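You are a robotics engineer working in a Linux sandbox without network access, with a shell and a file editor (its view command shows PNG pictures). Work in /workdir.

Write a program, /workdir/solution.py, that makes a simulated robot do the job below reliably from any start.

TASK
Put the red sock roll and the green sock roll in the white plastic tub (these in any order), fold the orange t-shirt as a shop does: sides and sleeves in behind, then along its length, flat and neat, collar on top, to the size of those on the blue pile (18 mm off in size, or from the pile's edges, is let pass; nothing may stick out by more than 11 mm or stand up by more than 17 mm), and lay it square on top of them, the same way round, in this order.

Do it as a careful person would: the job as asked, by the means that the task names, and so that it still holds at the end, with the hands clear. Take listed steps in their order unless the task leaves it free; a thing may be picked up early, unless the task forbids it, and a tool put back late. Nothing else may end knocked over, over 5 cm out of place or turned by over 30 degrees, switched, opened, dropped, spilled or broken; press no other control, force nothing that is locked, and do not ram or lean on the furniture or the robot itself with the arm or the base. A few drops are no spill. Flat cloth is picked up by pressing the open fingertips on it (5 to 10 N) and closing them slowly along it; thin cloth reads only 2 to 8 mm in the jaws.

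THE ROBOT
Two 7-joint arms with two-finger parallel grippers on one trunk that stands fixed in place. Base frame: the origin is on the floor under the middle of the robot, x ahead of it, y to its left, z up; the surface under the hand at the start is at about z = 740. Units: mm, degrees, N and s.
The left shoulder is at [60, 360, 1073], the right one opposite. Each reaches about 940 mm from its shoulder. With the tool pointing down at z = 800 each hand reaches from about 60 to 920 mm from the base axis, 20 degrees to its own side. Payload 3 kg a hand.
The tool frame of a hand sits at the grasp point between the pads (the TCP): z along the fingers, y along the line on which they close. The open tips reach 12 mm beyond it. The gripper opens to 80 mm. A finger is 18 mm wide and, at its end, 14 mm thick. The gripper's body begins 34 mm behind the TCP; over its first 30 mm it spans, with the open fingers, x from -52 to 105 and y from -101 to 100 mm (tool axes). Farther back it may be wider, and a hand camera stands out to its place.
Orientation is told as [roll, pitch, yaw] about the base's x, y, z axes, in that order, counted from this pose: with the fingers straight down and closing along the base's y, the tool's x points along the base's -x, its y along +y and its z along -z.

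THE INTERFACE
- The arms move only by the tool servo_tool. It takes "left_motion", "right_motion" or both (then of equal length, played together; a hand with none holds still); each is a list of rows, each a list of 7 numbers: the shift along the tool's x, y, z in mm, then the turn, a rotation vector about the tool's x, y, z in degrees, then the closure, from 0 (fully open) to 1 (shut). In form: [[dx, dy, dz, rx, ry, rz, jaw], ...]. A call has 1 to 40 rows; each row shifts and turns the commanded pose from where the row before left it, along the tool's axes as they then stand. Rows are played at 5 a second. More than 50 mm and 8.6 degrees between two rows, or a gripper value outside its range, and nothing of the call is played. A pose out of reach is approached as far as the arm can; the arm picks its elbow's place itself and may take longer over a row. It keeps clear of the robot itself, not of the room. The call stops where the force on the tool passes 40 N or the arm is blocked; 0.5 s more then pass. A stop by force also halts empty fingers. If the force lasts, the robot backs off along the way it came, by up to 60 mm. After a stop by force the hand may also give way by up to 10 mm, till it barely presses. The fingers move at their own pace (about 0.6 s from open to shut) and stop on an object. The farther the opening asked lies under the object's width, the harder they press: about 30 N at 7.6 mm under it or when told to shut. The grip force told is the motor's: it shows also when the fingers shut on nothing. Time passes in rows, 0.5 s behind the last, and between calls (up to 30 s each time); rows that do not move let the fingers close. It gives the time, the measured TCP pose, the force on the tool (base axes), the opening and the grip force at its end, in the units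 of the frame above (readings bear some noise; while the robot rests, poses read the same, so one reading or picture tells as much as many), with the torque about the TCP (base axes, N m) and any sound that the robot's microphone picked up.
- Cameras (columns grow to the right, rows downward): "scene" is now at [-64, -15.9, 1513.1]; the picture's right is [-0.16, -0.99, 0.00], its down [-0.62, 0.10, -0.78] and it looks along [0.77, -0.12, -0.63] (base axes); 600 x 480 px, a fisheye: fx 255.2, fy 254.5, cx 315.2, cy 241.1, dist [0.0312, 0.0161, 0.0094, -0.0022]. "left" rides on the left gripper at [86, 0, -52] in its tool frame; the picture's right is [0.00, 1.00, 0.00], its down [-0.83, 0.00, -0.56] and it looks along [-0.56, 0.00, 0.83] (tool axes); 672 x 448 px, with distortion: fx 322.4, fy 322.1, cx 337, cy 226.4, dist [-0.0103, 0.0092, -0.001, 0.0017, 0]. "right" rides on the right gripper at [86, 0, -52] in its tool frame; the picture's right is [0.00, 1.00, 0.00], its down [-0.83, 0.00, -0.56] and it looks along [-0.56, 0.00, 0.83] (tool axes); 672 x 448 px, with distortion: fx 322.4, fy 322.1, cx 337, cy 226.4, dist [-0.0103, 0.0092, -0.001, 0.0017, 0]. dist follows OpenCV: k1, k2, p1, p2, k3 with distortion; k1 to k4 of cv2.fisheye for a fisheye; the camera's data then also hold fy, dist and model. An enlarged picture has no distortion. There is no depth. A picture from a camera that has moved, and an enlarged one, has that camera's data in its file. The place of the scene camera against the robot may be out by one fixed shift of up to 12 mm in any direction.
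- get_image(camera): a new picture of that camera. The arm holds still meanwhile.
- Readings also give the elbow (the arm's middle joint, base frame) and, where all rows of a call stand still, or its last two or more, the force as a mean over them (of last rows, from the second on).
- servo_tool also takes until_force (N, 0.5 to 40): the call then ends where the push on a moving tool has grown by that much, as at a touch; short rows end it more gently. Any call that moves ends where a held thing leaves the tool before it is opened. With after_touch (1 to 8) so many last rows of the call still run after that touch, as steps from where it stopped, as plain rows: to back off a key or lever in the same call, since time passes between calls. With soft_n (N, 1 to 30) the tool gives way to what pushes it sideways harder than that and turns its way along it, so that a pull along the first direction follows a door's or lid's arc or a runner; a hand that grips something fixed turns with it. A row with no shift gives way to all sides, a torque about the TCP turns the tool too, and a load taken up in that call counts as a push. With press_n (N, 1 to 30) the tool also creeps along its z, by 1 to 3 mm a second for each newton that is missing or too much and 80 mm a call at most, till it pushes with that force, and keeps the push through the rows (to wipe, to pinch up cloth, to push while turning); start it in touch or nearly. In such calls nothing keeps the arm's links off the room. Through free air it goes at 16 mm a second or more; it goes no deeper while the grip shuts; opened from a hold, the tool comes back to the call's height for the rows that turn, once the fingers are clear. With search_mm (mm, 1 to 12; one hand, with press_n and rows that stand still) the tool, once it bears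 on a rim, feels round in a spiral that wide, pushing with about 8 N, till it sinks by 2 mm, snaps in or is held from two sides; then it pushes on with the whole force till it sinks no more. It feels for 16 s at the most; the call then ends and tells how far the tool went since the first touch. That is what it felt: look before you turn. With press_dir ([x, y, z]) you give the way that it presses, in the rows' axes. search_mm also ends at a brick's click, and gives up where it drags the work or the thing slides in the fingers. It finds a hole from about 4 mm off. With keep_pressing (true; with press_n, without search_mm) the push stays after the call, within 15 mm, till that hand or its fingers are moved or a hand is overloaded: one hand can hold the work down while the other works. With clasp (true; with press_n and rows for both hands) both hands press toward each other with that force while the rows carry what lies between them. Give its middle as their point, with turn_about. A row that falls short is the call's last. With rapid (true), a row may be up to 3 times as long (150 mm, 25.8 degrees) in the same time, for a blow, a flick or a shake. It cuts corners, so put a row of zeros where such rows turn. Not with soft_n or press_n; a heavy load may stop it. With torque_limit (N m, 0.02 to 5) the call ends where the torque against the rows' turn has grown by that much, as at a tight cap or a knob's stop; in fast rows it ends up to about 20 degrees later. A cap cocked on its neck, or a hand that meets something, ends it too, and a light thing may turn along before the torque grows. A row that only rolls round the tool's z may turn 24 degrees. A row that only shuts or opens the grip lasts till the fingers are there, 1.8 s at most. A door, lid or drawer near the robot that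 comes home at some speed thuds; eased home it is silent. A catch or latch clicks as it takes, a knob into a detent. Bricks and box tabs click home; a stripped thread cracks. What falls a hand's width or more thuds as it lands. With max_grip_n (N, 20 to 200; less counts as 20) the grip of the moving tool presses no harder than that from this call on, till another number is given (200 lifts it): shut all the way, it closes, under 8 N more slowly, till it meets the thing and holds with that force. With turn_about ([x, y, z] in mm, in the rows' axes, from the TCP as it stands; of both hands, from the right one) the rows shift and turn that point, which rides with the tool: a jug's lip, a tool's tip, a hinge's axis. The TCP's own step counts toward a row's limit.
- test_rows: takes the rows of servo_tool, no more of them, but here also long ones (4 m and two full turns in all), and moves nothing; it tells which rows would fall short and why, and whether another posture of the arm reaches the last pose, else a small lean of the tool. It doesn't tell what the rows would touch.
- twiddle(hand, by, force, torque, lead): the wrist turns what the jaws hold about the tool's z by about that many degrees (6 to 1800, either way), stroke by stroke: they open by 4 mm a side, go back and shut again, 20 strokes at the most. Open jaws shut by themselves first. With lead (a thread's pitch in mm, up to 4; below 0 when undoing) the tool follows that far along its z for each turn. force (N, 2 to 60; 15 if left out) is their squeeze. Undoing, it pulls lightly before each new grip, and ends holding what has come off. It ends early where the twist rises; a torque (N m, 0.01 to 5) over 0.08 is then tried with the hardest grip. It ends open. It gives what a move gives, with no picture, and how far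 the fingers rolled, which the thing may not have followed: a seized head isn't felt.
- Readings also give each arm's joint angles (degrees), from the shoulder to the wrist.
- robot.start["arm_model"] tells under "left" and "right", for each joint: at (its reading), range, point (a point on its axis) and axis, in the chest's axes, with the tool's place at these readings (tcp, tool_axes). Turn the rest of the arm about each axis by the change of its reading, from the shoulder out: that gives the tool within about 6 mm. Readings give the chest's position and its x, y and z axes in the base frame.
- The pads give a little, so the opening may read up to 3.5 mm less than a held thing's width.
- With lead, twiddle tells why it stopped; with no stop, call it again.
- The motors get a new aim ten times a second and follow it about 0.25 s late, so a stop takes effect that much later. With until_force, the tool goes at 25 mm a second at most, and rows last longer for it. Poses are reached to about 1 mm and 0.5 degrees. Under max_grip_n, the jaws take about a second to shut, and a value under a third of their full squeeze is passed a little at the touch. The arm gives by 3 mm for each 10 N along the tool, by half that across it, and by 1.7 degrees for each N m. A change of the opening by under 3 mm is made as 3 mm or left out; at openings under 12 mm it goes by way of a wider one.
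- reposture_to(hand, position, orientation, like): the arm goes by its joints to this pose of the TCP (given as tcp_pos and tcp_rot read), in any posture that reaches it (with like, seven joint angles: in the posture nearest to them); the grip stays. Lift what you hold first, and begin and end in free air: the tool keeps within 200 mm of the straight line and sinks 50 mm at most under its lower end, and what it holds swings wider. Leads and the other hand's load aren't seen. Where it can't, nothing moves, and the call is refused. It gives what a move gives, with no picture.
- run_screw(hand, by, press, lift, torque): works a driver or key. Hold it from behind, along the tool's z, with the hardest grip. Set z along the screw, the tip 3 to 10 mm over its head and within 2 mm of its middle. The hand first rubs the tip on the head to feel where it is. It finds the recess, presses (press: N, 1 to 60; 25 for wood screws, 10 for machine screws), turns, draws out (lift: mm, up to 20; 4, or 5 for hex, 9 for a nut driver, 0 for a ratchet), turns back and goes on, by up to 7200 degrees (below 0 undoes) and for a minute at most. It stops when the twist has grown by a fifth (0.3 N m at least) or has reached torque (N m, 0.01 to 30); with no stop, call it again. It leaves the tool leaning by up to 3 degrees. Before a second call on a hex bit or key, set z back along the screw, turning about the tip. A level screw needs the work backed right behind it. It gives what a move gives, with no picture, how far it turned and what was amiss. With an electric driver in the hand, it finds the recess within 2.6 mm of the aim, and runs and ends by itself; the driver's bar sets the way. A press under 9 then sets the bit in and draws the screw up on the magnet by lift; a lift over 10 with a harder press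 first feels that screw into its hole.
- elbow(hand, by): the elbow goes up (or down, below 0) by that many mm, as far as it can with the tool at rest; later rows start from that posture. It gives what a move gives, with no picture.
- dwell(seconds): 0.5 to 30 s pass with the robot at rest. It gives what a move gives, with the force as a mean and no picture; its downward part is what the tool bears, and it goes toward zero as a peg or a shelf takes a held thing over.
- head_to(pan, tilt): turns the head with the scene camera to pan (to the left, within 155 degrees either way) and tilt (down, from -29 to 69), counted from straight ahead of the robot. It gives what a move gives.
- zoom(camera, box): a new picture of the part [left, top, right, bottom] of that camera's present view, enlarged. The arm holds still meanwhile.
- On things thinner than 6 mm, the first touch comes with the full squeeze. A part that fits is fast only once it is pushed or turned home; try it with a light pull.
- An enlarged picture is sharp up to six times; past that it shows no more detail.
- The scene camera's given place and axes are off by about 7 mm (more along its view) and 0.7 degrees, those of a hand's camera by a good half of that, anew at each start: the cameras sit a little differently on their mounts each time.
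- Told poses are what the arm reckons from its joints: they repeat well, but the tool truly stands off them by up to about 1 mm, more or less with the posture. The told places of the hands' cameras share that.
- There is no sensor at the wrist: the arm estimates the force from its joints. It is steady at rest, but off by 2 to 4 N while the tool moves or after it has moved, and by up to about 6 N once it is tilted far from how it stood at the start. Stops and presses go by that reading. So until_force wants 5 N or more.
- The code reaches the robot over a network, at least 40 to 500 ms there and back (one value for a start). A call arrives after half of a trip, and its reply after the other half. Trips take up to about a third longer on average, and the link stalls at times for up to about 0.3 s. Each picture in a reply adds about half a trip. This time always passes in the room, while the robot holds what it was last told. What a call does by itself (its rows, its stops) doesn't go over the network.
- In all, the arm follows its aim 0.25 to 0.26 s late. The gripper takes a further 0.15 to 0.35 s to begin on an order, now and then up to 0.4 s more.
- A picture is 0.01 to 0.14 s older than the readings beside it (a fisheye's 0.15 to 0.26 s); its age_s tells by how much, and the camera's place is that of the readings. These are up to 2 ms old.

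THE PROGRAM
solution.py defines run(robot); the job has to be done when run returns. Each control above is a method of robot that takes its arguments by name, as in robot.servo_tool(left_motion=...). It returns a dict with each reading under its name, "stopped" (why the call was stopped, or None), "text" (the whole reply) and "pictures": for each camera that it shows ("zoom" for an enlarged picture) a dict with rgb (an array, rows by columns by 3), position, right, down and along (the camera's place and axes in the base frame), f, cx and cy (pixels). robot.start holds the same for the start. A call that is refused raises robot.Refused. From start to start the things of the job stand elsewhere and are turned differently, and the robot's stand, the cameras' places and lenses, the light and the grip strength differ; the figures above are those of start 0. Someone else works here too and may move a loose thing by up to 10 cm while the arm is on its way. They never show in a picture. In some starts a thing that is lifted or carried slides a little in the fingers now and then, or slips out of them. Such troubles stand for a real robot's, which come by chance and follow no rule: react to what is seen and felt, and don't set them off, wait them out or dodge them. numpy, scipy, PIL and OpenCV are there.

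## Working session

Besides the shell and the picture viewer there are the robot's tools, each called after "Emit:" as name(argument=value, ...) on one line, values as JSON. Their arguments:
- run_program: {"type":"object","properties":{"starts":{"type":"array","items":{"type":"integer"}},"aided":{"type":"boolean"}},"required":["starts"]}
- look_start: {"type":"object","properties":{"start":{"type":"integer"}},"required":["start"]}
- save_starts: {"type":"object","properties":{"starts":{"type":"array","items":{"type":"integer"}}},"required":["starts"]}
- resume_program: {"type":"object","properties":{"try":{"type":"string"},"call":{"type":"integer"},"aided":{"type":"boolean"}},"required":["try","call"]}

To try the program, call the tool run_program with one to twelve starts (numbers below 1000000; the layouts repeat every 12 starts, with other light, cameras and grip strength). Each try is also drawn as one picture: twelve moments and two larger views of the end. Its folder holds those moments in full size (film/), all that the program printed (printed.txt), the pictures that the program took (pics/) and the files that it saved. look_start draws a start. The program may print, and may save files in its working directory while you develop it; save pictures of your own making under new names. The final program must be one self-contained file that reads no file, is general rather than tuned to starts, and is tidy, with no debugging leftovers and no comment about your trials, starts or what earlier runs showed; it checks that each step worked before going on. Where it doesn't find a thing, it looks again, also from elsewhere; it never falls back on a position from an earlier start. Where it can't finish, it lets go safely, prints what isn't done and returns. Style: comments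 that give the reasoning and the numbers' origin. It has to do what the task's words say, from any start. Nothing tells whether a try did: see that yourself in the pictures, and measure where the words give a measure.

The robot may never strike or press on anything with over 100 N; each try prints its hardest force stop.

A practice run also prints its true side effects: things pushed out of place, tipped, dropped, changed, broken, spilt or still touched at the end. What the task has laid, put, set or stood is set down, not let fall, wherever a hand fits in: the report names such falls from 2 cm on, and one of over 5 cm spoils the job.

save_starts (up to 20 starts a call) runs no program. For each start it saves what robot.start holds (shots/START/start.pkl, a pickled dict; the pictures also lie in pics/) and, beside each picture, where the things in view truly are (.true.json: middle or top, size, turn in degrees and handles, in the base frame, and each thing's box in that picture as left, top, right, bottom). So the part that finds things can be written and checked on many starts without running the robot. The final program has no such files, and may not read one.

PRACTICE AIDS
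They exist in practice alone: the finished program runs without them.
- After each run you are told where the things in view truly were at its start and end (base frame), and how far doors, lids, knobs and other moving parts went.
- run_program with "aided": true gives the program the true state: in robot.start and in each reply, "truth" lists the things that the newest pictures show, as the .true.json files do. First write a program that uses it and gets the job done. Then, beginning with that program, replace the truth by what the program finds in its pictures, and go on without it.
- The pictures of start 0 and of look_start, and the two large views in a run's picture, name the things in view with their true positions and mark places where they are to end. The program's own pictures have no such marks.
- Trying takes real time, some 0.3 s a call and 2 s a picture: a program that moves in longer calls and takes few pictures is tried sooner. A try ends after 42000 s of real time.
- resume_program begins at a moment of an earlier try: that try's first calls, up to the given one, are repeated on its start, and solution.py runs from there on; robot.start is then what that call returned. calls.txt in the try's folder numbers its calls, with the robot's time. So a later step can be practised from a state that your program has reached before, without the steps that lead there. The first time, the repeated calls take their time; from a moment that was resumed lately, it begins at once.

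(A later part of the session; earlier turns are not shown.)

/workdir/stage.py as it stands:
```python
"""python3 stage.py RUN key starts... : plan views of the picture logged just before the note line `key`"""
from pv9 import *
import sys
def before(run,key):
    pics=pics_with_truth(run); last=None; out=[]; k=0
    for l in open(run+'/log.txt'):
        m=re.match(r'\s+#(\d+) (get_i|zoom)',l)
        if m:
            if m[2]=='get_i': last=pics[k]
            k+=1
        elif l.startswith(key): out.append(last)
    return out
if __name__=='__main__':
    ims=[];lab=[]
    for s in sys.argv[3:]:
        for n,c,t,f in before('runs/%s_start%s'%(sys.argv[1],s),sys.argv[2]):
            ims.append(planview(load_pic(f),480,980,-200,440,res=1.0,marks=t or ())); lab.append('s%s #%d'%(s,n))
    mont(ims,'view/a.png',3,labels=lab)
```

Emit:
run_program(starts=[12,13,14,15,16,17,18,19,20,21,22,23], aided=true)

```text
start 12: the program ran to its end; ended at 626 s after 318 calls; force stops 3, the hardest at 40 N; side effects: wa tee is still touched; picture: runs/025_start12/film.png
truly, at the start (base frame, mm): red sock roll middle [627.0, -194.0, 762.0], turned -79.0 degrees; tub top [941.0, -318.0, 744.0], turned -84.0 degrees; green sock roll middle [760.0, -197.0, 762.0], turned -99.0 degrees; orange t-shirt middle [735.0, 362.0, 769.0], its own corners (two of the hem, then the upper outer ends) [[723.0, 277.0, 746.0], [768.0, 355.0, 758.0], [633.0, 356.0, 745.0], [806.0, 336.0, 745.0]], the middle of its top edge [659.0, 440.0, 747.0], 19% lying open; folded blue t-shirt middle [698.0, -389.0, 771.0], turned -75.0 degrees; folded blue t-shirt middle [705.0, -393.0, 750.0], turned -77.0 degrees; grey laundry basket middle [733.0, 370.0, 770.0], turned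 -99.0 degrees
truly, at the end (base frame, mm): red sock roll middle [936.0, -356.0, 766.0], turned 7.0 degrees; tub top [940.0, -319.0, 744.0], turned -83.0 degrees; green sock roll middle [924.0, -284.0, 766.0], turned 7.0 degrees; orange t-shirt middle [639.0, 157.0, 769.0], its own corners (two of the hem, then the upper outer ends) [[633.0, 139.0, 742.0], [604.0, 96.0, 742.0], [684.0, 146.0, 763.0], [594.0, 122.0, 767.0]], the middle of its top edge [671.0, 115.0, 742.0], 20% lying open; white plastic tub middle [940.0, -319.0, 762.0], turned -83.0 degrees

start 13: the program ran to its end; ended at 628 s after 273 calls; force stops 2, the hardest at 40 N; side effects: wa tee is still touched; picture: runs/025_start13/film.png
truly, at the start (base frame, mm): red sock roll middle [669.0, -173.0, 762.0], turned -75.0 degrees; tub top [917.0, -275.0, 744.0], turned -90.0 degrees; green sock roll middle [767.0, -191.0, 762.0], turned -98.0 degrees; orange t-shirt middle [742.0, 318.0, 769.0], its own corners (two of the hem, then the upper outer ends) [[737.0, 233.0, 746.0], [774.0, 314.0, 758.0], [641.0, 304.0, 745.0], [814.0, 297.0, 745.0]], the middle of its top edge [660.0, 390.0, 747.0], 19% lying open; grey laundry basket middle [739.0, 326.0, 770.0], turned -94.0 degrees; folded blue t-shirt middle [685.0, -374.0, 771.0], turned -83.0 degrees; folded blue t-shirt middle [692.0, -378.0, 750.0], turned -86.0 degrees; white plastic tub middle [917.0, -275.0, 762.0], turned -90.0 degrees
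truly, at the end (base frame, mm): red sock roll middle [906.0, -236.0, 766.0], turned 2.0 degrees; tub top [916.0, -275.0, 744.0], turned -90.0 degrees; green sock roll middle [906.0, -309.0, 766.0], turned -1.0 degrees; orange t-shirt middle [759.0, -365.0, 789.0], its own corners (two of the hem, then the upper outer ends) [[792.0, -310.0, 760.0], [821.0, -387.0, 744.0], [789.0, -322.0, 798.0], [754.0, -407.0, 786.0]], the middle of its top edge [821.0, -366.0, 742.0], 21% lying open; folded blue t-shirt middle [660.0, -375.0, 771.0], turned -83.0 degrees; folded blue t-shirt middle [668.0, -378.0, 750.0], turned -85.0 degrees; white plastic tub middle [916.0, -275.0, 762.0], turned -90.0 degrees

start 14: the program ran to its end; ended at 584 s after 252 calls; force stops 0; side effects: wa tee is still touched; picture: runs/025_start14/film.png
truly, at the start (base frame, mm): red sock roll middle [624.0, -332.0, 762.0], turned -104.0 degrees; tub top [936.0, -455.0, 744.0], turned -86.0 degrees; green sock roll middle [750.0, -349.0, 762.0], turned -94.0 degrees; orange t-shirt middle [712.0, 191.0, 769.0], its own corners (two of the hem, then the upper outer ends) [[716.0, 105.0, 746.0], [744.0, 190.0, 758.0], [613.0, 165.0, 745.0], [785.0, 178.0, 745.0]], the middle of its top edge [622.0, 253.0, 747.0], 19% lying open; folded blue t-shirt middle [683.0, -526.0, 771.0], turned -97.0 degrees; folded blue t-shirt middle [689.0, -532.0, 750.0], turned -100.0 degrees; grey laundry basket middle [708.0, 198.0, 770.0], turned -88.0 degrees
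truly, at the end (base frame, mm): red sock roll middle [928.0, -492.0, 766.0], turned 5.0 degrees; green sock roll middle [923.0, -418.0, 766.0], turned 4.0 degrees; orange t-shirt middle [648.0, -518.0, 789.0], its own corners (two of the hem, then the upper outer ends) [[818.0, -502.0, 791.0], [812.0, -561.0, 793.0], [641.0, -466.0, 795.0], [638.0, -546.0, 786.0]], the middle of its top edge [699.0, -517.0, 793.0], 30% lying open; folded blue t-shirt middle [710.0, -524.0, 771.0], turned -97.0 degrees; folded blue t-shirt middle [714.0, -526.0, 750.0], turned -98.0 degrees; white plastic tub middle [935.0, -454.0, 762.0], turned -86.0 degrees

start 15: the program ran to its end; ended at 540 s after 245 calls; force stops 2, the hardest at 40 N; side effects: wa pile was pushed out of place; picture: runs/025_start15/film.png
truly, at the start (base frame, mm): red sock roll middle [621.0, -221.0, 762.0], turned -62.0 degrees; tub top [927.0, -335.0, 744.0], turned -83.0 degrees; green sock roll middle [744.0, -229.0, 762.0], turned -93.0 degrees; orange t-shirt middle [711.0, 285.0, 769.0], its own corners (two of the hem, then the upper outer ends) [[713.0, 199.0, 746.0], [744.0, 283.0, 758.0], [612.0, 262.0, 745.0], [785.0, 270.0, 745.0]], the middle of its top edge [624.0, 350.0, 747.0], 19% lying open; grey laundry basket middle [708.0, 292.0, 770.0], turned -90.0 degrees; folded blue t-shirt middle [693.0, -427.0, 771.0], turned -89.0 degrees; folded blue t-shirt middle [699.0, -432.0, 750.0], turned -92.0 degrees
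truly, at the end (base frame, mm): red sock roll middle [922.0, -374.0, 766.0], turned 8.0 degrees; green sock roll middle [913.0, -303.0, 766.0], turned 8.0 degrees; orange t-shirt middle [784.0, -189.0, 792.0], its own corners (two of the hem, then the upper outer ends) [[827.0, -122.0, 741.0], [842.0, -232.0, 741.0], [806.0, -149.0, 798.0], [784.0, -241.0, 786.0]], the middle of its top edge [849.0, -159.0, 751.0], 19% lying open; folded blue t-shirt middle [692.0, -203.0, 771.0], turned -86.0 degrees; folded blue t-shirt middle [696.0, -208.0, 750.0], turned -89.0 degrees; white plastic tub middle [926.0, -336.0, 762.0], turned -83.0 degrees

start 16: the program ran to its end; ended at 561 s after 276 calls; force stops 0; side effects: wa pile was pushed out of place; wa tee is still touched; picture: runs/025_start16/film.png
truly, at the start (base frame, mm): red sock roll middle [613.0, -292.0, 762.0], turned -109.0 degrees; tub top [947.0, -403.0, 744.0], turned -96.0 degrees; green sock roll middle [747.0, -297.0, 762.0], turned -94.0 degrees; orange t-shirt middle [723.0, 261.0, 769.0], its own corners (two of the hem, then the upper outer ends) [[707.0, 177.0, 746.0], [755.0, 253.0, 758.0], [621.0, 259.0, 745.0], [792.0, 232.0, 745.0]], the middle of its top edge [650.0, 342.0, 747.0], 19% lying open; folded blue t-shirt middle [678.0, -482.0, 771.0], turned -95.0 degrees; folded blue t-shirt middle [684.0, -488.0, 750.0], turned -98.0 degrees; grey laundry basket middle [721.0, 269.0, 770.0], turned -101.0 degrees; white plastic tub middle [947.0, -403.0, 762.0], turned -96.0 degrees
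truly, at the end (base frame, mm): red sock roll middle [947.0, -368.0, 766.0], turned -7.0 degrees; tub top [947.0, -404.0, 744.0], turned -96.0 degrees; green sock roll middle [935.0, -436.0, 766.0], turned -6.0 degrees; orange t-shirt middle [704.0, -361.0, 776.0], its own corners (two of the hem, then the upper outer ends) [[654.0, -381.0, 741.0], [704.0, -450.0, 783.0], [752.0, -455.0, 782.0], [742.0, -387.0, 787.0]], the middle of its top edge [689.0, -350.0, 742.0], 20% lying open; folded blue t-shirt middle [733.0, -503.0, 771.0], turned -73.0 degrees; folded blue t-shirt middle [737.0, -499.0, 750.0], turned -76.0 degrees; white plastic tub middle [947.0, -404.0, 762.0], turned -96.0 degrees

start 17: the program ran to its end; ended at 541 s after 269 calls; force stops 0; side effects: wa tee is still touched; picture: runs/025_start17/film.png
truly, at the start (base frame, mm): red sock roll middle [625.0, -230.0, 762.0], turned -109.0 degrees; tub top [920.0, -368.0, 744.0], turned -102.0 degrees; green sock roll middle [771.0, -240.0, 762.0], turned -78.0 degrees; orange t-shirt middle [737.0, 255.0, 769.0], its own corners (two of the hem, then the upper outer ends) [[726.0, 170.0, 746.0], [769.0, 248.0, 758.0], [635.0, 247.0, 745.0], [807.0, 229.0, 745.0]], the middle of its top edge [660.0, 332.0, 747.0], 19% lying open; folded blue t-shirt middle [683.0, -414.0, 771.0], turned -87.0 degrees; grey laundry basket middle [734.0, 263.0, 770.0], turned -98.0 degrees; folded blue t-shirt middle [690.0, -419.0, 750.0], turned -90.0 degrees
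truly, at the end (base frame, mm): red sock roll middle [920.0, -333.0, 766.0], turned -13.0 degrees; tub top [919.0, -370.0, 744.0], turned -102.0 degrees; green sock roll middle [902.0, -404.0, 766.0], turned -13.0 degrees; orange t-shirt middle [807.0, 92.0, 754.0], its own corners (two of the hem, then the upper outer ends) [[665.0, -77.0, 742.0], [857.0, -151.0, 760.0], [649.0, 107.0, 749.0], [714.0, 306.0, 745.0]], the middle of its top edge [855.0, 284.0, 798.0], 47% lying open; grey laundry basket middle [1059.0, 250.0, 770.0], turned -90.0 degrees

start 18: the program ran to its end; ended at 575 s after 290 calls; force stops 1, the hardest at 40 N; side effects: wa pile was pushed out of place; wa tee is still touched; picture: runs/025_start18/film.png
truly, at the start (base frame, mm): red sock roll middle [637.0, -39.0, 762.0], turned -91.0 degrees; tub top [935.0, -177.0, 744.0], turned -83.0 degrees; green sock roll middle [760.0, -32.0, 762.0], turned -113.0 degrees; orange t-shirt middle [716.0, 459.0, 769.0], its own corners (two of the hem, then the upper outer ends) [[712.0, 373.0, 746.0], [749.0, 455.0, 758.0], [615.0, 442.0, 745.0], [788.0, 439.0, 745.0]], the middle of its top edge [633.0, 529.0, 747.0], 19% lying open; folded blue t-shirt middle [699.0, -215.0, 771.0], turned -89.0 degrees; folded blue t-shirt middle [705.0, -220.0, 750.0], turned -91.0 degrees
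truly, at the end (base frame, mm): red sock roll middle [922.0, -142.0, 766.0], turned 7.0 degrees; tub top [935.0, -177.0, 744.0], turned -83.0 degrees; green sock roll middle [938.0, -211.0, 766.0], turned 8.0 degrees; orange t-shirt middle [648.0, -239.0, 845.0], its own corners (two of the hem, then the upper outer ends) [[738.0, -50.0, 743.0], [675.0, -109.0, 746.0], [576.0, -291.0, 907.0], [571.0, -266.0, 744.0]], the middle of its top edge [599.0, -330.0, 1009.0], 23% lying open; white plastic tub middle [935.0, -177.0, 762.0], turned -83.0 degrees; folded blue t-shirt middle [692.0, -419.0, 771.0], turned -90.0 degrees; folded blue t-shirt middle [700.0, -420.0, 750.0], turned -91.0 degrees

start 19: the program ran to its end; ended at 593 s after 300 calls; force stops 6, the hardest at 41 N; side effects: none; picture: runs/025_start19/film.png
truly, at the start (base frame, mm): red sock roll middle [656.0, -175.0, 762.0], turned -72.0 degrees; tub top [940.0, -283.0, 744.0], turned -90.0 degrees; green sock roll middle [746.0, -181.0, 762.0], turned -96.0 degrees; orange t-shirt middle [736.0, 309.0, 769.0], its own corners (two of the hem, then the upper outer ends) [[728.0, 224.0, 746.0], [769.0, 304.0, 758.0], [635.0, 298.0, 745.0], [808.0, 286.0, 745.0]], the middle of its top edge [657.0, 384.0, 747.0], 19% lying open; grey laundry basket middle [734.0, 317.0, 770.0], turned -96.0 degrees; folded blue t-shirt middle [698.0, -394.0, 771.0], turned -82.0 degrees; folded blue t-shirt middle [705.0, -399.0, 750.0], turned -85.0 degrees
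truly, at the end (base frame, mm): red sock roll middle [930.0, -245.0, 766.0], turned -2.0 degrees; tub top [940.0, -285.0, 744.0], turned -89.0 degrees; green sock roll middle [929.0, -319.0, 766.0], turned 1.0 degrees; orange t-shirt middle [775.0, -419.0, 786.0], its own corners (two of the hem, then the upper outer ends) [[853.0, -417.0, 742.0], [862.0, -482.0, 747.0], [810.0, -381.0, 788.0], [748.0, -452.0, 786.0]], the middle of its top edge [867.0, -427.0, 759.0], 23% lying open; folded blue t-shirt middle [683.0, -438.0, 771.0], turned -73.0 degrees; folded blue t-shirt middle [697.0, -434.0, 750.0], turned -77.0 degrees; grey laundry basket middle [740.0, 318.0, 770.0], turned -96.0 degrees

start 20: the program ran to its end; ended at 1152 s after 656 calls; force stops 7, the hardest at 92 N; side effects: wa tee on the floor; wa pile was pushed out of place; picture: runs/025_start20/film.png
truly, at the start (base frame, mm): red sock roll middle [635.0, -121.0, 762.0], turned -111.0 degrees; tub top [943.0, -264.0, 744.0], turned -96.0 degrees; green sock roll middle [737.0, -150.0, 762.0], turned -106.0 degrees; orange t-shirt middle [738.0, 391.0, 769.0], its own corners (two of the hem, then the upper outer ends) [[744.0, 305.0, 746.0], [771.0, 391.0, 758.0], [640.0, 363.0, 745.0], [813.0, 379.0, 745.0]], the middle of its top edge [648.0, 452.0, 747.0], 19% lying open; grey laundry basket middle [735.0, 398.0, 770.0], turned -87.0 degrees; folded blue t-shirt middle [699.0, -315.0, 771.0], turned -89.0 degrees; folded blue t-shirt middle [705.0, -320.0, 750.0], turned -91.0 degrees
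truly, at the end (base frame, mm): red sock roll middle [941.0, -228.0, 766.0], turned -6.0 degrees; tub top [943.0, -266.0, 744.0], turned -95.0 degrees; green sock roll middle [931.0, -300.0, 766.0], turned -5.0 degrees; orange t-shirt middle [533.0, -180.0, 25.0], its own corners (two of the hem, then the upper outer ends) [[453.0, -220.0, 15.0], [463.0, -255.0, 35.0], [469.0, -203.0, 1.0], [479.0, 34.0, 4.0]], the middle of its top edge [593.0, -162.0, 2.0], 22% lying open; folded blue t-shirt middle [691.0, -420.0, 771.0], turned -87.0 degrees; folded blue t-shirt middle [697.0, -421.0, 750.0], turned -89.0 degrees

start 21: the program ran to its end; ended at 630 s after 291 calls; force stops 2, the hardest at 40 N; side effects: none; picture: runs/025_start21/film.png
truly, at the start (base frame, mm): red sock roll middle [640.0, -228.0, 762.0], turned -105.0 degrees; tub top [937.0, -328.0, 744.0], turned -93.0 degrees; green sock roll middle [754.0, -268.0, 762.0], turned -98.0 degrees; orange t-shirt middle [724.0, 301.0, 769.0], its own corners (two of the hem, then the upper outer ends) [[732.0, 216.0, 746.0], [756.0, 302.0, 758.0], [626.0, 271.0, 745.0], [798.0, 292.0, 745.0]], the middle of its top edge [631.0, 360.0, 747.0], 19% lying open; grey laundry basket middle [720.0, 309.0, 770.0], turned -85.0 degrees; folded blue t-shirt middle [698.0, -431.0, 771.0], turned -88.0 degrees; folded blue t-shirt middle [705.0, -437.0, 750.0], turned -90.0 degrees
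truly, at the end (base frame, mm): red sock roll middle [927.0, -291.0, 766.0], turned -3.0 degrees; tub top [936.0, -328.0, 744.0], turned -92.0 degrees; green sock roll middle [924.0, -366.0, 767.0], turned -4.0 degrees; orange t-shirt middle [768.0, -420.0, 788.0], its own corners (two of the hem, then the upper outer ends) [[823.0, -357.0, 745.0], [847.0, -426.0, 748.0], [794.0, -367.0, 798.0], [794.0, -463.0, 786.0]], the middle of its top edge [835.0, -361.0, 741.0], 22% lying open; folded blue t-shirt middle [673.0, -435.0, 771.0], turned -85.0 degrees; folded blue t-shirt middle [680.0, -433.0, 750.0], turned -88.0 degrees; grey laundry basket middle [725.0, 313.0, 770.0], turned -86.0 degrees

start 22: the program ran to its end; ended at 601 s after 284 calls; force stops 5, the hardest at 40 N; side effects: wa pile was pushed out of place; wa tee is still touched; picture: runs/025_start22/film.png
truly, at the start (base frame, mm): red sock roll middle [655.0, -141.0, 762.0], turned -112.0 degrees; tub top [909.0, -249.0, 744.0], turned -92.0 degrees; green sock roll middle [777.0, -132.0, 762.0], turned -106.0 degrees; orange t-shirt middle [724.0, 407.0, 769.0], its own corners (two of the hem, then the upper outer ends) [[737.0, 322.0, 746.0], [756.0, 410.0, 758.0], [628.0, 370.0, 745.0], [799.0, 402.0, 745.0]], the middle of its top edge [628.0, 458.0, 747.0], 19% lying open; grey laundry basket middle [719.0, 414.0, 770.0], turned -81.0 degrees; folded blue t-shirt middle [677.0, -334.0, 771.0], turned -90.0 degrees; folded blue t-shirt middle [683.0, -340.0, 750.0], turned -93.0 degrees
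truly, at the end (base frame, mm): red sock roll middle [903.0, -212.0, 766.0], turned -1.0 degrees; tub top [908.0, -249.0, 744.0], turned -92.0 degrees; green sock roll middle [901.0, -284.0, 766.0], turned -2.0 degrees; orange t-shirt middle [642.0, -172.0, 820.0], its own corners (two of the hem, then the upper outer ends) [[719.0, 3.0, 742.0], [640.0, -274.0, 743.0], [598.0, -315.0, 1023.0], [722.0, 24.0, 744.0]], the middle of its top edge [682.0, -244.0, 780.0], 24% lying open; folded blue t-shirt middle [673.0, -419.0, 771.0], turned -89.0 degrees; folded blue t-shirt middle [679.0, -421.0, 750.0], turned -90.0 degrees; white plastic tub middle [908.0, -249.0, 762.0], turned -92.0 degrees

start 23: the program ran to its end; ended at 476 s after 158 calls; force stops 1, the hardest at 40 N; side effects: wa tee is still touched; picture: runs/025_start23/film.png
truly, at the start (base frame, mm): red sock roll middle [615.0, -332.0, 762.0], turned -116.0 degrees; green sock roll middle [757.0, -322.0, 762.0], turned -107.0 degrees; orange t-shirt middle [723.0, 219.0, 769.0], its own corners (two of the hem, then the upper outer ends) [[718.0, 133.0, 746.0], [755.0, 215.0, 758.0], [622.0, 203.0, 745.0], [795.0, 199.0, 745.0]], the middle of its top edge [640.0, 290.0, 747.0], 19% lying open; grey laundry basket middle [720.0, 227.0, 770.0], turned -94.0 degrees; folded blue t-shirt middle [681.0, -510.0, 771.0], turned -89.0 degrees; folded blue t-shirt middle [688.0, -515.0, 750.0], turned -91.0 degrees
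truly, at the end (base frame, mm): red sock roll middle [939.0, -479.0, 766.0], turned 4.0 degrees; tub top [939.0, -437.0, 744.0], turned -84.0 degrees; green sock roll middle [926.0, -403.0, 766.0], turned 6.0 degrees; orange t-shirt middle [752.0, 26.0, 745.0], its own corners (two of the hem, then the upper outer ends) [[603.0, 267.0, 741.0], [807.0, 283.0, 747.0], [752.0, -102.0, 752.0], [554.0, -106.0, 741.0]], the middle of its top edge [798.0, -186.0, 742.0], 76% lying open; folded blue t-shirt middle [681.0, -510.0, 771.0], turned -89.0 degrees; folded blue t-shirt middle [688.0, -515.0, 750.0], turned -91.0 degrees
```

```bash
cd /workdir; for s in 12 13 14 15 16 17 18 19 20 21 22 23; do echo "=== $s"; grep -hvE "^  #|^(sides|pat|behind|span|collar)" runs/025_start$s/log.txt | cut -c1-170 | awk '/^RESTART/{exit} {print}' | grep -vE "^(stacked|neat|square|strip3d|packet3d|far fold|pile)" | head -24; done
```

```text
=== 12
variant 12 194.0 46.0 26.0 ('crease', 'top', 'out') True
sock [[ 623.8 -193. ] -79.7 68x39] [[ 757.9 -193.4] 81.3 72x51] [623.0, -187.0, 755.0, 100.0, 5.0, -26.0, 76.0] 1.0
sock [[ 757.4 -195.4] 80.5 68x40] [758.0, -190.0, 755.0, 81.0, -4.0, -26.0, 76.0] 1.0
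diagonal 520.0
sleeve [[620.2 -92.4] 41.2 m1.1] [543.0, 149.0]
spread [[ 738.3 -182.2] 81.2 m1.4] [[ 731.5 -184.3] 77.7 m0.9] 430.576 0.098
spread [[ 824.5 -202.7] 96.8 m0.9] [[ 818.2 -196. ] 97.0 m0.8] 433.973 0.013
strip [[646.9  53. ] 91.0 484x208] [-99.0, -95.0] [103.0, 96.0] [202.0, 191.0] [240.0, 240.0, 238.0, 238.0, 237.0, 237.0, 238.0, 239.0, 239.0]
packet [[642.8 117.6] 89.5 250x204] [-102.0, -96.0] [101.0, 99.0] [203.0, 195.0] [[-105.0, 118.0], [-124.0, 120.0], [-109.0, 124.0], [-118.0, 121.0], [-107.0, 117.0]] [-3
laying 121.286 -125.157 201.443 67.443 67.443
stereo [[ 686.1 -212.3] 4.8 239x211] [13.0, 22.0, 30.0, 34.0, 36.0] 35.986 [629.0, -127.0] [-50.0, 90.0]
ACTION crease
stereo [[ 684.5 -211.1] 4.8 242x211] [11.0, 17.0, 22.0, 27.0, 31.0] 30.998 [646.0, -124.0] [-31.0, 90.0]
ACTION top
stereo [[ 685.3 -211.2] 4.8 243x210] [12.0, 19.0, 22.0, 25.0, 26.0] 40.034 [606.0, -181.0] [-76.0, 37.0]
ACTION out
stereo [[ 759.5 -207.1] -25.9 182x221] [-1.0, 30.0, 41.0, 71.0, 71.0] 71.0 [698.0, -266.0] [-30.0, -80.0]
STRICT the shirt is not folded to the pile's size
STRICT the shirt is not folded to the pile's size
stereo [[ 757.  -368.5] -2.0 185x231] [6.0, 31.0, 41.0, 58.0, 70.0] 68.693 [690.0, -397.0] [-65.0, -31.0]
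=== 13
variant 13 200.0 46.0 32.0 ('out', 'top') True
sock [[ 666.6 -173.2] -74.7 68x39] [[ 765.8 -188.4] 82.6 71x49] [665.0, -167.0, 755.0, 105.0, 7.0, -25.0, 76.0] 1.0
sock [[ 764.6 -189. ] 81.9 69x41] [[ 908.5 -240.8] 0.0 74x39] [765.0, -183.0, 755.0, 82.0, -4.0, -26.0, 76.0] 1.0
diagonal 520.0
sleeve [[601.3 -93.8] 40.7 m2.7] [543.0, 115.0]
spread [[ 742.2 -172.7] 84.9 m1.5] [[ 697.  -193.5] 71.4 m1.4] 422.129 0.096
spread [[ 820.8 -184.8] 98.5 m1.0] [[ 811.9 -181.3] 97.0 m0.8] 434.827 0.017
strip [[652.9  67.5] 91.1 485x215] [-105.0, -105.0] [104.0, 98.0] [209.0, 203.0] [241.0, 240.0, 242.0, 237.0, 236.0, 236.0, 234.0, 234.0, 236.0]
packet [[656.1 112.2] 89.2 249x218] [-109.0, -102.0] [105.0, 107.0] [214.0, 209.0] [[-110.0, 120.0], [-118.0, 121.0], [-111.0, 124.0], [-116.0, 123.0], [-107.0, 122.0]] [
laying 123.164 -125.773 203.937 69.937 69.937
stereo [[ 685.3 -225.3] 7.8 242x214] [16.0, 24.0, 27.0, 31.0, 34.0] 53.321 [574.0, -192.0] [-106.0, 48.0]
ACTION out
stereo [[ 777.8 -213. ] 30.5 177x216] [2.0, 38.0, 63.0, 71.0, 71.0] 71.0 [709.0, -241.0] [-73.0, 11.0]
ACTION top
stereo [[ 776.3 -215.9] 29.5 181x216] [-8.0, 32.0, 47.0, 71.0, 71.0] 71.0 [736.0, -233.0] [-44.0, 5.0]
STRICT the shirt is not folded to the pile's size
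STRICT the shirt is not folded to the pile's size
stereo [[ 755.7 -364.1] 33.7 182x207] [-3.0, 29.0, 43.0, 48.0, 69.0] 70.407 [650.0, -342.0] [-76.0, 77.0]
=== 14
variant 14 194.0 54.0 26.0 ('top', 'in') True
sock [[ 621.4 -331.3] 74.7 69x39] [[ 748.  -349.9] 86.1 72x55] [623.0, -326.0, 755.0, 75.0, -7.0, -25.0, 76.0] 1.0
sock [[ 746.1 -348.4] 85.9 68x41] [747.0, -342.0, 755.0, 86.0, -2.0, -26.0, 76.0] 1.0
diagonal 520.0
sleeve [[607.1 -90.9] 38.7 m1.5] [543.0, 138.0]
spread [[ 739.1 -187.1] 82.8 m1.1] [[ 706.1 -199. ] 73.0 m0.7] 426.946 0.098
spread [[ 834.7 -202. ] 98.7 m1.0] [[ 821.2 -200.2] 97.1 m0.7] 433.767 0.005
strip [[653.5  51. ] 90.0 484x206] [-101.0, -101.0] [101.0, 97.0] [202.0, 198.0] [241.0, 241.0, 239.0, 237.0, 238.0, 238.0, 238.0, 239.0, 240.0]
packet [[667.8 112.3] 90.6 246x211] [-103.0, -104.0] [98.0, 104.0] [201.0, 208.0] [[-106.0, 120.0], [-122.0, 122.0], [-109.0, 122.0], [-120.0, 119.0], [-108.0, 117.0]] [-
laying 120.764 -122.72 190.484 56.484 56.484
stereo [[ 676.2 -221.9] 6.0 243x205] [19.0, 28.0, 33.0, 36.0, 64.0] 63.188 [596.0, -200.0] [-77.0, 31.0]
ACTION top
stereo [[ 676.8 -220.3] 5.9 244x205] [18.0, 26.0, 28.0, 31.0, 34.0] 47.846 [597.0, -196.0] [-77.0, 33.0]
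ACTION in
stereo [[ 660.2 -224. ] 4.9 276x198] [9.0, 16.0, 40.0, 49.0, 57.0] 57.593 [636.0, -175.0] [-20.0, 51.0]
STRICT the shirt is not folded to the pile's size
STRICT the collar does not lie flat on top
stereo [[ 685.9 -528.6] -5.2 273x197] [11.0, 19.0, 40.0, 50.0, 58.0] 58.784 [669.0, -479.0] [-21.0, 48.0]
=== 15
variant 15 200.0 54.0 32.0 ('crease', 'top', 'out') True
sock [[ 617.4 -221.1] -61.6 69x39] [[ 738.4 -205.7] 28.3 61x33] [615.0, -216.0, 755.0, 118.0, 12.0, -23.0, 76.0] 1.0
sock [[ 741.1 -227.1] 85.9 68x40] [742.0, -221.0, 755.0, 86.0, -2.0, -26.0, 76.0] 1.0
diagonal 520.0
sleeve [[624.1 -96.6] 42.8 m1.4] [543.0, 138.0]
spread [[ 740.9 -175.7] 82.2 m0.9] [[ 721.6 -186. ] 74.5 m1.1] 427.906 0.097
spread [[ 817.5 -200.5] 97.3 m0.9] [[ 814.2 -196.9] 97.1 m0.6] 431.36 0.01
strip [[654.1  52.7] 90.7 486x216] [-99.0, -107.0] [106.0, 104.0] [205.0, 212.0] [243.0, 241.0, 241.0, 235.0, 235.0, 233.0, 233.0, 232.0, 235.0]
STRICT the folded shirt's edges are not straight
packet [[643.  117.5] 89.2 248x218] [-107.0, -108.0] [98.0, 107.0] [205.0, 214.0] [[-108.0, 116.0], [-114.0, 116.0], [-109.0, 120.0], [-112.0, 120.0], [-104.0, 118.0]] [-
laying 118.444 -120.643 186.087 52.087 52.087
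stereo [[ 685.4 -213.3] 7.9 245x216] [16.0, 23.0, 29.0, 32.0, 36.0] 36.26 [743.0, -283.0] [47.0, -77.0]
ACTION crease
stereo [[ 685.4 -211.6] 6.9 246x218] [17.0, 22.0, 26.0, 30.0, 39.0] 62.72 [781.0, -106.0] [107.0, 93.0]
ACTION top
stereo [[ 687.3 -210.5] 6.1 247x220] [12.0, 20.0, 23.0, 26.0, 29.0] 29.859 [760.0, -298.0] [63.0, -95.0]
ACTION out
CUTOFF
=== 16
variant 16 194.0 46.0 32.0 ('out', 'top') True
sock [[ 611.8 -290.9] 71.6 68x39] [[ 747.8 -294.7] 86.4 72x55] [614.0, -285.0, 755.0, 72.0, -4.0, -13.0, 76.0] 1.0
sock [[ 744.9 -296.2] 86.2 68x41] [745.0, -290.0, 755.0, 86.0, -2.0, -26.0, 76.0] 1.0
diagonal 520.0
sleeve [[624.7 -91.2] 40.1 m0.8] [546.0, 180.0]
spread [[ 735.3 -184.9] 81.2 m1.2] [[ 697.4 -197.4] 70.1 m1.6] 426.162 0.099
spread [[ 824.9 -203.2] 98.4 m1.0] [[ 817.9 -196.3] 97.3 m0.6] 436.948 0.013
strip [[654.1  51.3] 91.9 487x217] [-107.0, -101.0] [106.0, 97.0] [214.0, 199.0] [242.0, 241.0, 241.0, 240.0, 241.0, 241.0, 241.0, 241.0, 242.0]
STRICT the shirt is not folded to the pile's size
packet [[658.8 110.1] 90.7 253x215] [-106.0, -102.0] [105.0, 106.0] [212.0, 208.0] [[-110.0, 121.0], [-124.0, 124.0], [-112.0, 126.0], [-117.0, 125.0], [-105.0, 124.0]] [
laying 125.333 -126.622 206.955 72.955 72.955
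stereo [[ 685.  -224.3] 5.9 239x218] [18.0, 24.0, 29.0, 32.0, 34.0] 34.7 [776.0, -301.0] [82.0, -86.0]
ACTION out
stereo [[ 790.9 -204.6] 6.9 178x216] [-8.0, 18.0, 58.0, 71.0, 71.0] 70.994 [745.0, -191.0] [-44.0, 19.0]
ACTION top
stereo [[ 792.6 -204.2] 8.6 182x217] [-8.0, 20.0, 53.0, 71.0, 71.0] 70.999 [746.0, -194.0] [-45.0, 18.0]
The shirt is taken up again: the full pile was not found
The shirt is taken up again: the shirt slipped out of the fingers
CUTOFF
=== 17
variant 17 200.0 46.0 26.0 ('top', 'in') True
sock [[ 622.1 -228.3] 70.3 68x39] [[ 770.4 -242.3] -77.7 72x57] [624.0, -223.0, 755.0, 70.0, -5.0, -13.0, 76.0] 1.0
sock [[ 767.  -239.5] -77.9 69x41] [766.0, -234.0, 755.0, 102.0, 5.0, -25.0, 76.0] 1.0
diagonal 520.0
sleeve [[617.5 -95.7] 41.0 m1.5] [543.0, 145.0]
spread [[ 741.  -179.9] 81.7 m1.0] [[ 709.4 -190.6] 72.0 m1.1] 427.881 0.091
spread [[ 821.1 -200.6] 98.9 m0.9] [[ 813.3 -196.4] 97.2 m0.6] 435.521 0.01
strip [[653.8  50.9] 91.7 484x212] [-104.0, -102.0] [103.0, 98.0] [207.0, 200.0] [240.0, 240.0, 239.0, 237.0, 239.0, 239.0, 238.0, 239.0, 240.0]
packet [[667.6 113.2] 91.9 251x212] [-105.0, -101.0] [104.0, 101.0] [210.0, 201.0] [[-110.0, 121.0], [-125.0, 124.0], [-112.0, 125.0], [-121.0, 121.0], [-107.0, 119.0]] [
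laying 123.041 -126.569 204.61 70.61 70.61
stereo [[ 679.3 -224.2] 8.8 243x211] [20.0, 26.0, 31.0, 33.0, 37.0] 46.636 [569.0, -210.0] [-106.0, 31.0]
ACTION top
stereo [[ 676.8 -225.2] 8.7 247x211] [21.0, 26.0, 30.0, 32.0, 34.0] 34.723 [617.0, -143.0] [-46.0, 90.0]
ACTION in
stereo [[ 666.5 -224.7] 7.1 270x206] [10.0, 25.0, 42.0, 50.0, 54.0] 54.908 [648.0, -244.0] [-21.0, -17.0]
STRICT the shirt is not folded to the pile's size
STRICT the collar does not lie flat on top
stereo [[ 674.3 -418.9] 8.7 270x207] [7.0, 20.0, 38.0, 46.0, 53.0] 53.73 [659.0, -439.0] [-18.0, -18.0]
=== 18
variant 18 194.0 54.0 32.0 ('crease', 'top', 'out') True
sock [[633.2 -39. ] -90.0 68x39] [[760.2 -29. ] 66.0 80x50] [633.0, -33.0, 755.0, 90.0, -0.0, -26.0, 76.0] 1.0
sock [[757.1 -29.5] 65.6 69x41] [760.0, -24.0, 755.0, 66.0, -1.0, -2.0, 76.0] 1.0
diagonal 520.0
sleeve [[617.2 -80.2] 37.9 m1.2] [548.0, 189.0]
spread [[745.1 -54.4] 80.2 m1.1] [[711.7 -67.5] 70.0 m1.5] 425.148 0.099
spread [[803.3 -78. ] 95.2 m1.0] [[790.1 -75.3] 93.3 m0.6] 434.324 0.013
strip [[654.4  91.7] 92.1 482x214] [-105.0, -93.0] [101.0, 92.0] [205.0, 184.0] [239.0, 236.0, 236.0, 237.0, 238.0, 238.0, 238.0, 239.0, 239.0]
STRICT the folded shirt's edges are not straight
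packet [[670.1 111.4] 91.0 249x209] [-103.0, -101.0] [101.0, 97.0] [204.0, 198.0] [[-106.0, 123.0], [-124.0, 123.0], [-109.0, 123.0], [-118.0, 119.0], [-110.0, 117.0]] [-
laying 123.279 -124.77 195.049 61.049 61.049
stereo [[ 696.9 -220.3] 2.5 238x208] [18.0, 26.0, 38.0, 43.0, 46.0] 45.928 [661.0, -191.0] [-35.0, 31.0]
ACTION crease
stereo [[ 696.2 -216.5] 1.0 239x210] [17.0, 23.0, 29.0, 37.0, 40.0] 58.365 [628.0, -131.0] [-67.0, 87.0]
ACTION top
stereo [[ 696.5 -216.5] 1.0 239x210] [18.0, 25.0, 27.0, 30.0, 33.0] 54.158 [627.0, -128.0] [-68.0, 90.0]
ACTION out
stereo [[ 786.8 -217.2] -35.5 184x213] [-8.0, 26.0, 48.0, 71.0, 71.0] 70.943 [731.0, -270.0] [-15.0, -75.0]
STRICT the shirt is not folded to the pile's size
STRICT the shirt is not folded to the pile's size
stereo [[ 785.8 -215.9] -33.7 183x214] [-8.0, 27.0, 47.0, 71.0, 71.0] 70.941 [733.0, -270.0] [-14.0, -74.0]
=== 19
variant 19 200.0 54.0 26.0 ('out', 'top') True
sock [[ 652.7 -176. ] -71.6 68x39] [[ 743.7 -179.9] 84.3 71x48] [651.0, -170.0, 755.0, 108.0, 8.0, -25.0, 76.0] 1.0
sock [[ 742.9 -180.5] 84.6 68x41] [743.0, -175.0, 755.0, 85.0, -2.0, -26.0, 76.0] 1.0
diagonal 520.0
sleeve [[620.4 -93.7] 40.5 m1.2] [543.0, 163.0]
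spread [[ 735.5 -171.8] 78.4 m1.2] [[ 701.5 -181.4] 69.7 m0.8] 424.816 0.099
spread [[ 820.  -194.5] 97.3 m1.0] [[ 806.4 -193.7] 95.8 m0.6] 432.273 0.016
strip [[654.7  62.5] 91.9 486x213] [-105.0, -102.0] [103.0, 101.0] [208.0, 203.0] [241.0, 237.0, 237.0, 235.0, 235.0, 235.0, 234.0, 233.0, 236.0]
packet [[660.2 114. ] 90.8 246x213] [-102.0, -103.0] [103.0, 104.0] [205.0, 207.0] [[-105.0, 117.0], [-118.0, 120.0], [-109.0, 122.0], [-114.0, 117.0], [-110.0, 118.0]] [
laying 120.089 -124.426 191.514 57.514 57.514
stereo [[ 684.5 -218.1] 6.6 242x212] [17.0, 22.0, 30.0, 35.0, 37.0] 36.997 [630.0, -146.0] [-46.0, 78.0]
ACTION out
stereo [[ 772.7 -216. ] -19.9 180x223] [-4.0, 26.0, 43.0, 71.0, 71.0] 70.904 [726.0, -267.0] [-27.0, -64.0]
ACTION top
stereo [[ 766.8 -214.5] -15.9 180x224] [5.0, 28.0, 39.0, 71.0, 71.0] 71.0 [713.0, -184.0] [-60.0, 14.0]
STRICT the shirt is not folded to the pile's size
STRICT the shirt is not folded to the pile's size
stereo [[ 775.  -427.3] 1.5 175x225] [3.0, 29.0, 38.0, 59.0, 71.0] 71.0 [704.0, -483.0] [-73.0, -54.0]
=== 20
variant 8 194.0 46.0 32.0 ('top', 'in') False
sock [[ 632.4 -118.1] 69.0 68x39] [[ 735.6 -145.9] 74.5 72x50] [635.0, -112.0, 755.0, 69.0, -9.0, -24.0, 76.0] 1.0
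sock [[ 733.8 -146.7] 74.4 68x41] [735.0, -141.0, 755.0, 74.0, -7.0, -25.0, 76.0] 1.0
diagonal 520.0
sleeve [[623.8 -70.8] 36.1 m1.2] [563.0, 190.0]
spread [[ 735.7 -145.5] 74.2 m1.2] [[ 693.9 -162. ] 61.3 m1.1] 419.975 0.092
spread [[ 823.2 -165.6] 98.0 m1.1] [[ 816.6 -162.6] 96.9 m0.9] 433.255 0.01
strip [[648.7  80.7] 90.8 488x209] [-98.0, -103.0] [99.0, 99.0] [197.0, 203.0] [244.0, 242.0, 240.0, 234.0, 234.0, 233.0, 233.0, 231.0, 232.0]
STRICT the shirt is not folded to the pile's size
packet [[671.5 112.5] 90.0 254x214] [-106.0, -104.0] [106.0, 88.0] [212.0, 192.0] [[-111.0, 119.0], [-118.0, 122.0], [-113.0, 127.0], [-116.0, 122.0], [-107.0, 122.0]] [-
laying 122.25 -127.5 204.75 70.75 70.75
STRICT the shirt is not folded to the pile's size
STRICT the folded shirt's edges are not straight
stereo [[ 666.5 -239.1] 2.5 261x230] [7.0, 32.0, 49.0, 60.0, 71.0] 70.94 [580.0, -262.0] [-87.0, -19.0]
ACTION top
stereo [[ 666.4 -235.5] 1.4 261x230] [6.0, 24.0, 39.0, 48.0, 51.0] 51.689 [675.0, -286.0] [7.0, -51.0]
ACTION in
The shirt is taken up again: the shirt is not in view
opening the shirt: a move was cut short: stopped in row 10 (right hand): the arm was blocked; the commanded pose is now the measured one
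opening the shirt: a move was cut short: stopped in row 9 (right hand): the arm was blocked; the commanded pose is now the measured one
opening the shirt: a move was cut short: stopped in row 9 (right hand): the force on the tool passed its limit at 73 N (the readings are from after the stop); the command
opening the shirt: a move was cut short: stopped in row 10 (right hand): the arm was blocked (hand on something outside); the commanded pose is now the measured one
opening the shirt: a move was cut short: stopped in row 9 (right hand): the arm was blocked; the commanded pose is now the measured one
opening the shirt: a move was cut short: stopped in row 9 (right hand): the force on the tool passed its limit at 56 N (the readings are from after the stop); the command
=== 21
variant 7 200.0 54.0 32.0 ('out', 'top') True
sock [[ 637.1 -227.3] 73.8 68x39] [[ 752.  -269.2] 81.9 73x51] [639.0, -222.0, 755.0, 74.0, -7.0, -25.0, 76.0] 1.0
sock [[ 750.2 -267.4] 81.9 68x40] [[ 633.9 -220. ] 71.6 71x48] [751.0, -261.0, 755.0, 82.0, -2.0, -14.0, 76.0] 1.0
socks: a move was cut short: stopped in row 1 (right hand): the held thing left the tool; the commanded pose is now the measured one
sock [[ 635.  -222.4] 72.9 68x39] [[ 748.8 -242.2] -90.0 72x51] [637.0, -217.0, 755.0, 73.0, -8.0, -25.0, 76.0] 1.0
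sock [[ 747.2 -241.5] -90.0 68x39] [[ 913.  -288.8] 0.0 34x27] [747.0, -236.0, 755.0, 90.0, -0.0, -26.0, 76.0] 1.0
diagonal 520.0
sleeve [[598.3 -85.4] 37.9 m2.0] [543.0, 130.0]
spread [[ 736.4 -184.2] 82.1 m0.7] [[ 715.1 -191.7] 75.2 m0.9] 428.861 0.098
spread [[ 816.1 -200.6] 95.8 m0.9] [[ 808.1 -196.7] 94.9 m0.7] 433.342 0.011
strip [[652.4  51.3] 91.0 486x209] [-98.0, -102.0] [102.0, 100.0] [200.0, 202.0] [240.0, 241.0, 238.0, 235.0, 234.0, 234.0, 234.0, 235.0, 234.0]
packet [[665.7 113.8] 91.4 252x213] [-104.0, -102.0] [98.0, 94.0] [202.0, 195.0] [[-115.0, 118.0], [-118.0, 121.0], [-112.0, 126.0], [-115.0, 119.0], [-106.0, 114.0]] [-8
laying 121.494 -125.601 194.095 60.095 60.095
stereo [[ 692.  -216.6] 3.5 243x216] [15.0, 25.0, 30.0, 34.0, 38.0] 56.28 [619.0, -178.0] [-71.0, 43.0]
ACTION out
stereo [[ 782.6 -196.5] 35.8 185x221] [-8.0, 33.0, 50.0, 71.0, 71.0] 70.996 [735.0, -147.0] [-10.0, 69.0]
ACTION top
stereo [[ 781. -201.] 30.1 195x214] [-8.0, 35.0, 48.0, 71.0, 71.0] 71.0 [728.0, -153.0] [-22.0, 68.0]
STRICT the shirt is not folded to the pile's size
STRICT the shirt is not folded to the pile's size
stereo [[ 770.4 -418.7] 32.0 202x215] [-8.0, 24.0, 36.0, 52.0, 71.0] 70.986 [697.0, -449.0] [-78.0, 13.0]
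=== 22
variant 8 194.0 46.0 32.0 ('top', 'in') False
sock [[ 653.5 -138.9] 69.0 68x39] [[ 775.8 -127. ] 74.1 77x51] [656.0, -133.0, 755.0, 69.0, -5.0, -13.0, 76.0] 1.0
sock [[ 774.  -129.2] 73.7 68x40] [[ 909.1 -212.9] -2.5 84x36] [776.0, -123.0, 755.0, 74.0, -4.0, -13.0, 76.0] 1.0
diagonal 520.0
sleeve [[605.  -82.1] 37.2 m1.0] [543.0, 159.0]
spread [[ 737.9 -134.7] 84.0 m1.4] [[ 710.6 -146.1] 76.7 m0.9] 425.039 0.097
spread [[ 821.9 -154.1] 97.5 m0.8] [[ 806.1 -153.5] 95.5 m1.5] 433.329 0.008
strip [[651.4  80.9] 91.5 484x209] [-103.0, -102.0] [102.0, 94.0] [205.0, 196.0] [240.0, 240.0, 241.0, 236.0, 236.0, 236.0, 235.0, 236.0, 239.0]
STRICT the folded shirt's edges are not straight
packet [[666.9 110.4] 92.0 248x211] [-105.0, -101.0] [100.0, 103.0] [204.0, 204.0] [[-107.0, 118.0], [-118.0, 120.0], [-110.0, 123.0], [-111.0, 121.0], [-104.0, 120.0]] [
laying 121.256 -126.701 202.957 68.957 68.957
stereo [[ 673.2 -225.5] 0.8 237x214] [17.0, 23.0, 28.0, 32.0, 35.0] 35.84 [626.0, -135.0] [-46.0, 91.0]
ACTION top
stereo [[ 674.7 -223.6] 1.3 240x213] [17.0, 21.0, 24.0, 27.0, 29.0] 29.793 [590.0, -135.0] [-83.0, 91.0]
ACTION in
stereo [[ 671.3 -218. ] 4.3 248x211] [15.0, 21.0, 23.0, 26.0, 29.0] 30.641 [720.0, -124.0] [56.0, 90.0]
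stereo [[ 678.3 -331.5] 1.2 249x210] [15.0, 21.0, 23.0, 26.0, 30.0] 30.787 [734.0, -249.0] [58.0, 81.0]
=== 23
variant 3 200.0 54.0 26.0 ('crease', 'top', 'out') False
sock [[ 612.1 -328.1] 63.4 67x38] [[ 755.9 -318.4] 72.6 76x55] [615.0, -323.0, 755.0, 63.0, -6.0, -13.0, 76.0] 1.0
sock [[ 754.2 -318.7] 72.6 68x40] [756.0, -313.0, 755.0, 73.0, -8.0, -25.0, 76.0] 1.0
diagonal 520.0
sleeve [[624.8 -89.2] 41.7 m1.2] [543.0, 174.0]
spread [[ 734.3 -172.1] 73.8 m1.1] [[ 710.7 -206.7] 61.5 m3.3] 411.002 0.096
spread [[ 796.9 -169.8] 75.1 m1.5] [[1007.1 -248.2] 127.4 m2.4] 167.123 0.015
The shirt is taken up again: the shirt does not lie open
diagonal 520.0
sleeve [[ 829.  -180.7] 64.9 m4.7] [637.0, 183.0]
spread [[ 745.6 -176.7] 87.7 m1.0] [[ 719.7 -183.2] 82.4 m0.8] 428.628 0.009
spread [[ 811.5 -201.8] 95.1 m0.9] [[ 842.  -201.5] 98.2 m0.9] 417.586 0.092
spread [[ 810.3 -202.7] 94.5 m0.6] [[ 827.5 -194.8] 97.1 m1.2] 427.873 0.016
CUTOFF
```

```bash
cd /workdir; cat pk.py hm2.py; python3 pk.py 025 stacked 0 530 830 -370 -70 0.7 795 12 13 14 15 16 17 18 19 20 21 22
```

```text
"""python3 pk.py RUN key index x0 x1 y0 y1 res z starts... : close plans of the picture before a note"""
from stage import *
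from packet import fixed, line
run0,key,idx=sys.argv[1],sys.argv[2],int(sys.argv[3]); x0,x1,y0,y1,res,z=map(float,sys.argv[4:10])
ims=[];lab=[]
for s in sys.argv[10:]:
    run='runs/%s_start%s'%(run0,s); b=before(run,key)
    if len(b)>idx and b:
        n,c,t,f=b[idx]; tz=re.search(r'top (\d+)',line(run,n))
        ims.append(planview(fixed(run,f,n),x0,x1,y0,y1,z=z,res=res,marks=t or ())); lab.append('s%s #%d top %s'%(s,n,tz[1] if tz else ''))
mont(ims,'view/a.png',4 if len(ims)>6 else 3,labels=lab)
from packet import *
def relief(pics,x0,x1,y0,y1,zs,res=1.0,win=6):
    xs=np.arange(x1,x0,-res); ys=np.arange(y1,y0,-res); S=[]
    L=[np.log(p['rgb'].astype(np.float32).mean(2)+3) for p in pics]
    for z in zs:
        G=np.stack(np.broadcast_arrays(xs[:,None],ys[None,:],z),-1); W=[]
        for p,l in zip(pics,L):
            u,v=project(p,G); im=cv2.remap(l,u.astype(np.float32),v.astype(np.float32),cv2.INTER_CUBIC)
            im=cv2.GaussianBlur(im,(0,0),1.0/res)-cv2.GaussianBlur(im,(0,0),3.5/res)
            W.append(im/np.sqrt(cv2.GaussianBlur(im*im,(0,0),4/res)+1e-6))
        S.append(np.mean([cv2.GaussianBlur(W[a]*W[b],(0,0),win/res) for a in range(len(W)) for b in range(a)],0))
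    S=np.array(S); return np.array(zs)[S.argmax(0)],S.max(0)
def colour(H,level): return cv2.applyColorMap(((H-level).clip(0,50)*5.1).astype(np.uint8),cv2.COLORMAP_JET)[...,::-1].copy()
if __name__=='__main__':
    ims=[];lab=[]
    for s in sys.argv[2:]:
        run='runs/%s_start%s'%(sys.argv[1],s); P=pics_with_truth(run); b=before(run,'strip')[0]; k=P.index(b)
        pics=[fixed(run,f,n) for n,c,t,f in P[k-1:k+1]]
        H,Q=relief(pics,520,800,-60,400,np.arange(734,790,1.0))
        ims.append(planview(pics[1],520,800,-60,400,z=748,res=1.0)); lab.append('s'+s+re.search(r' top \d+',line(run,b[0]))[0])
        ims.append(colour(H,740)); lab.append('Q %.2f'%np.median(Q[45:-45,50:-50]))
    mont(ims,'view/a.png',4,labels=lab)
```

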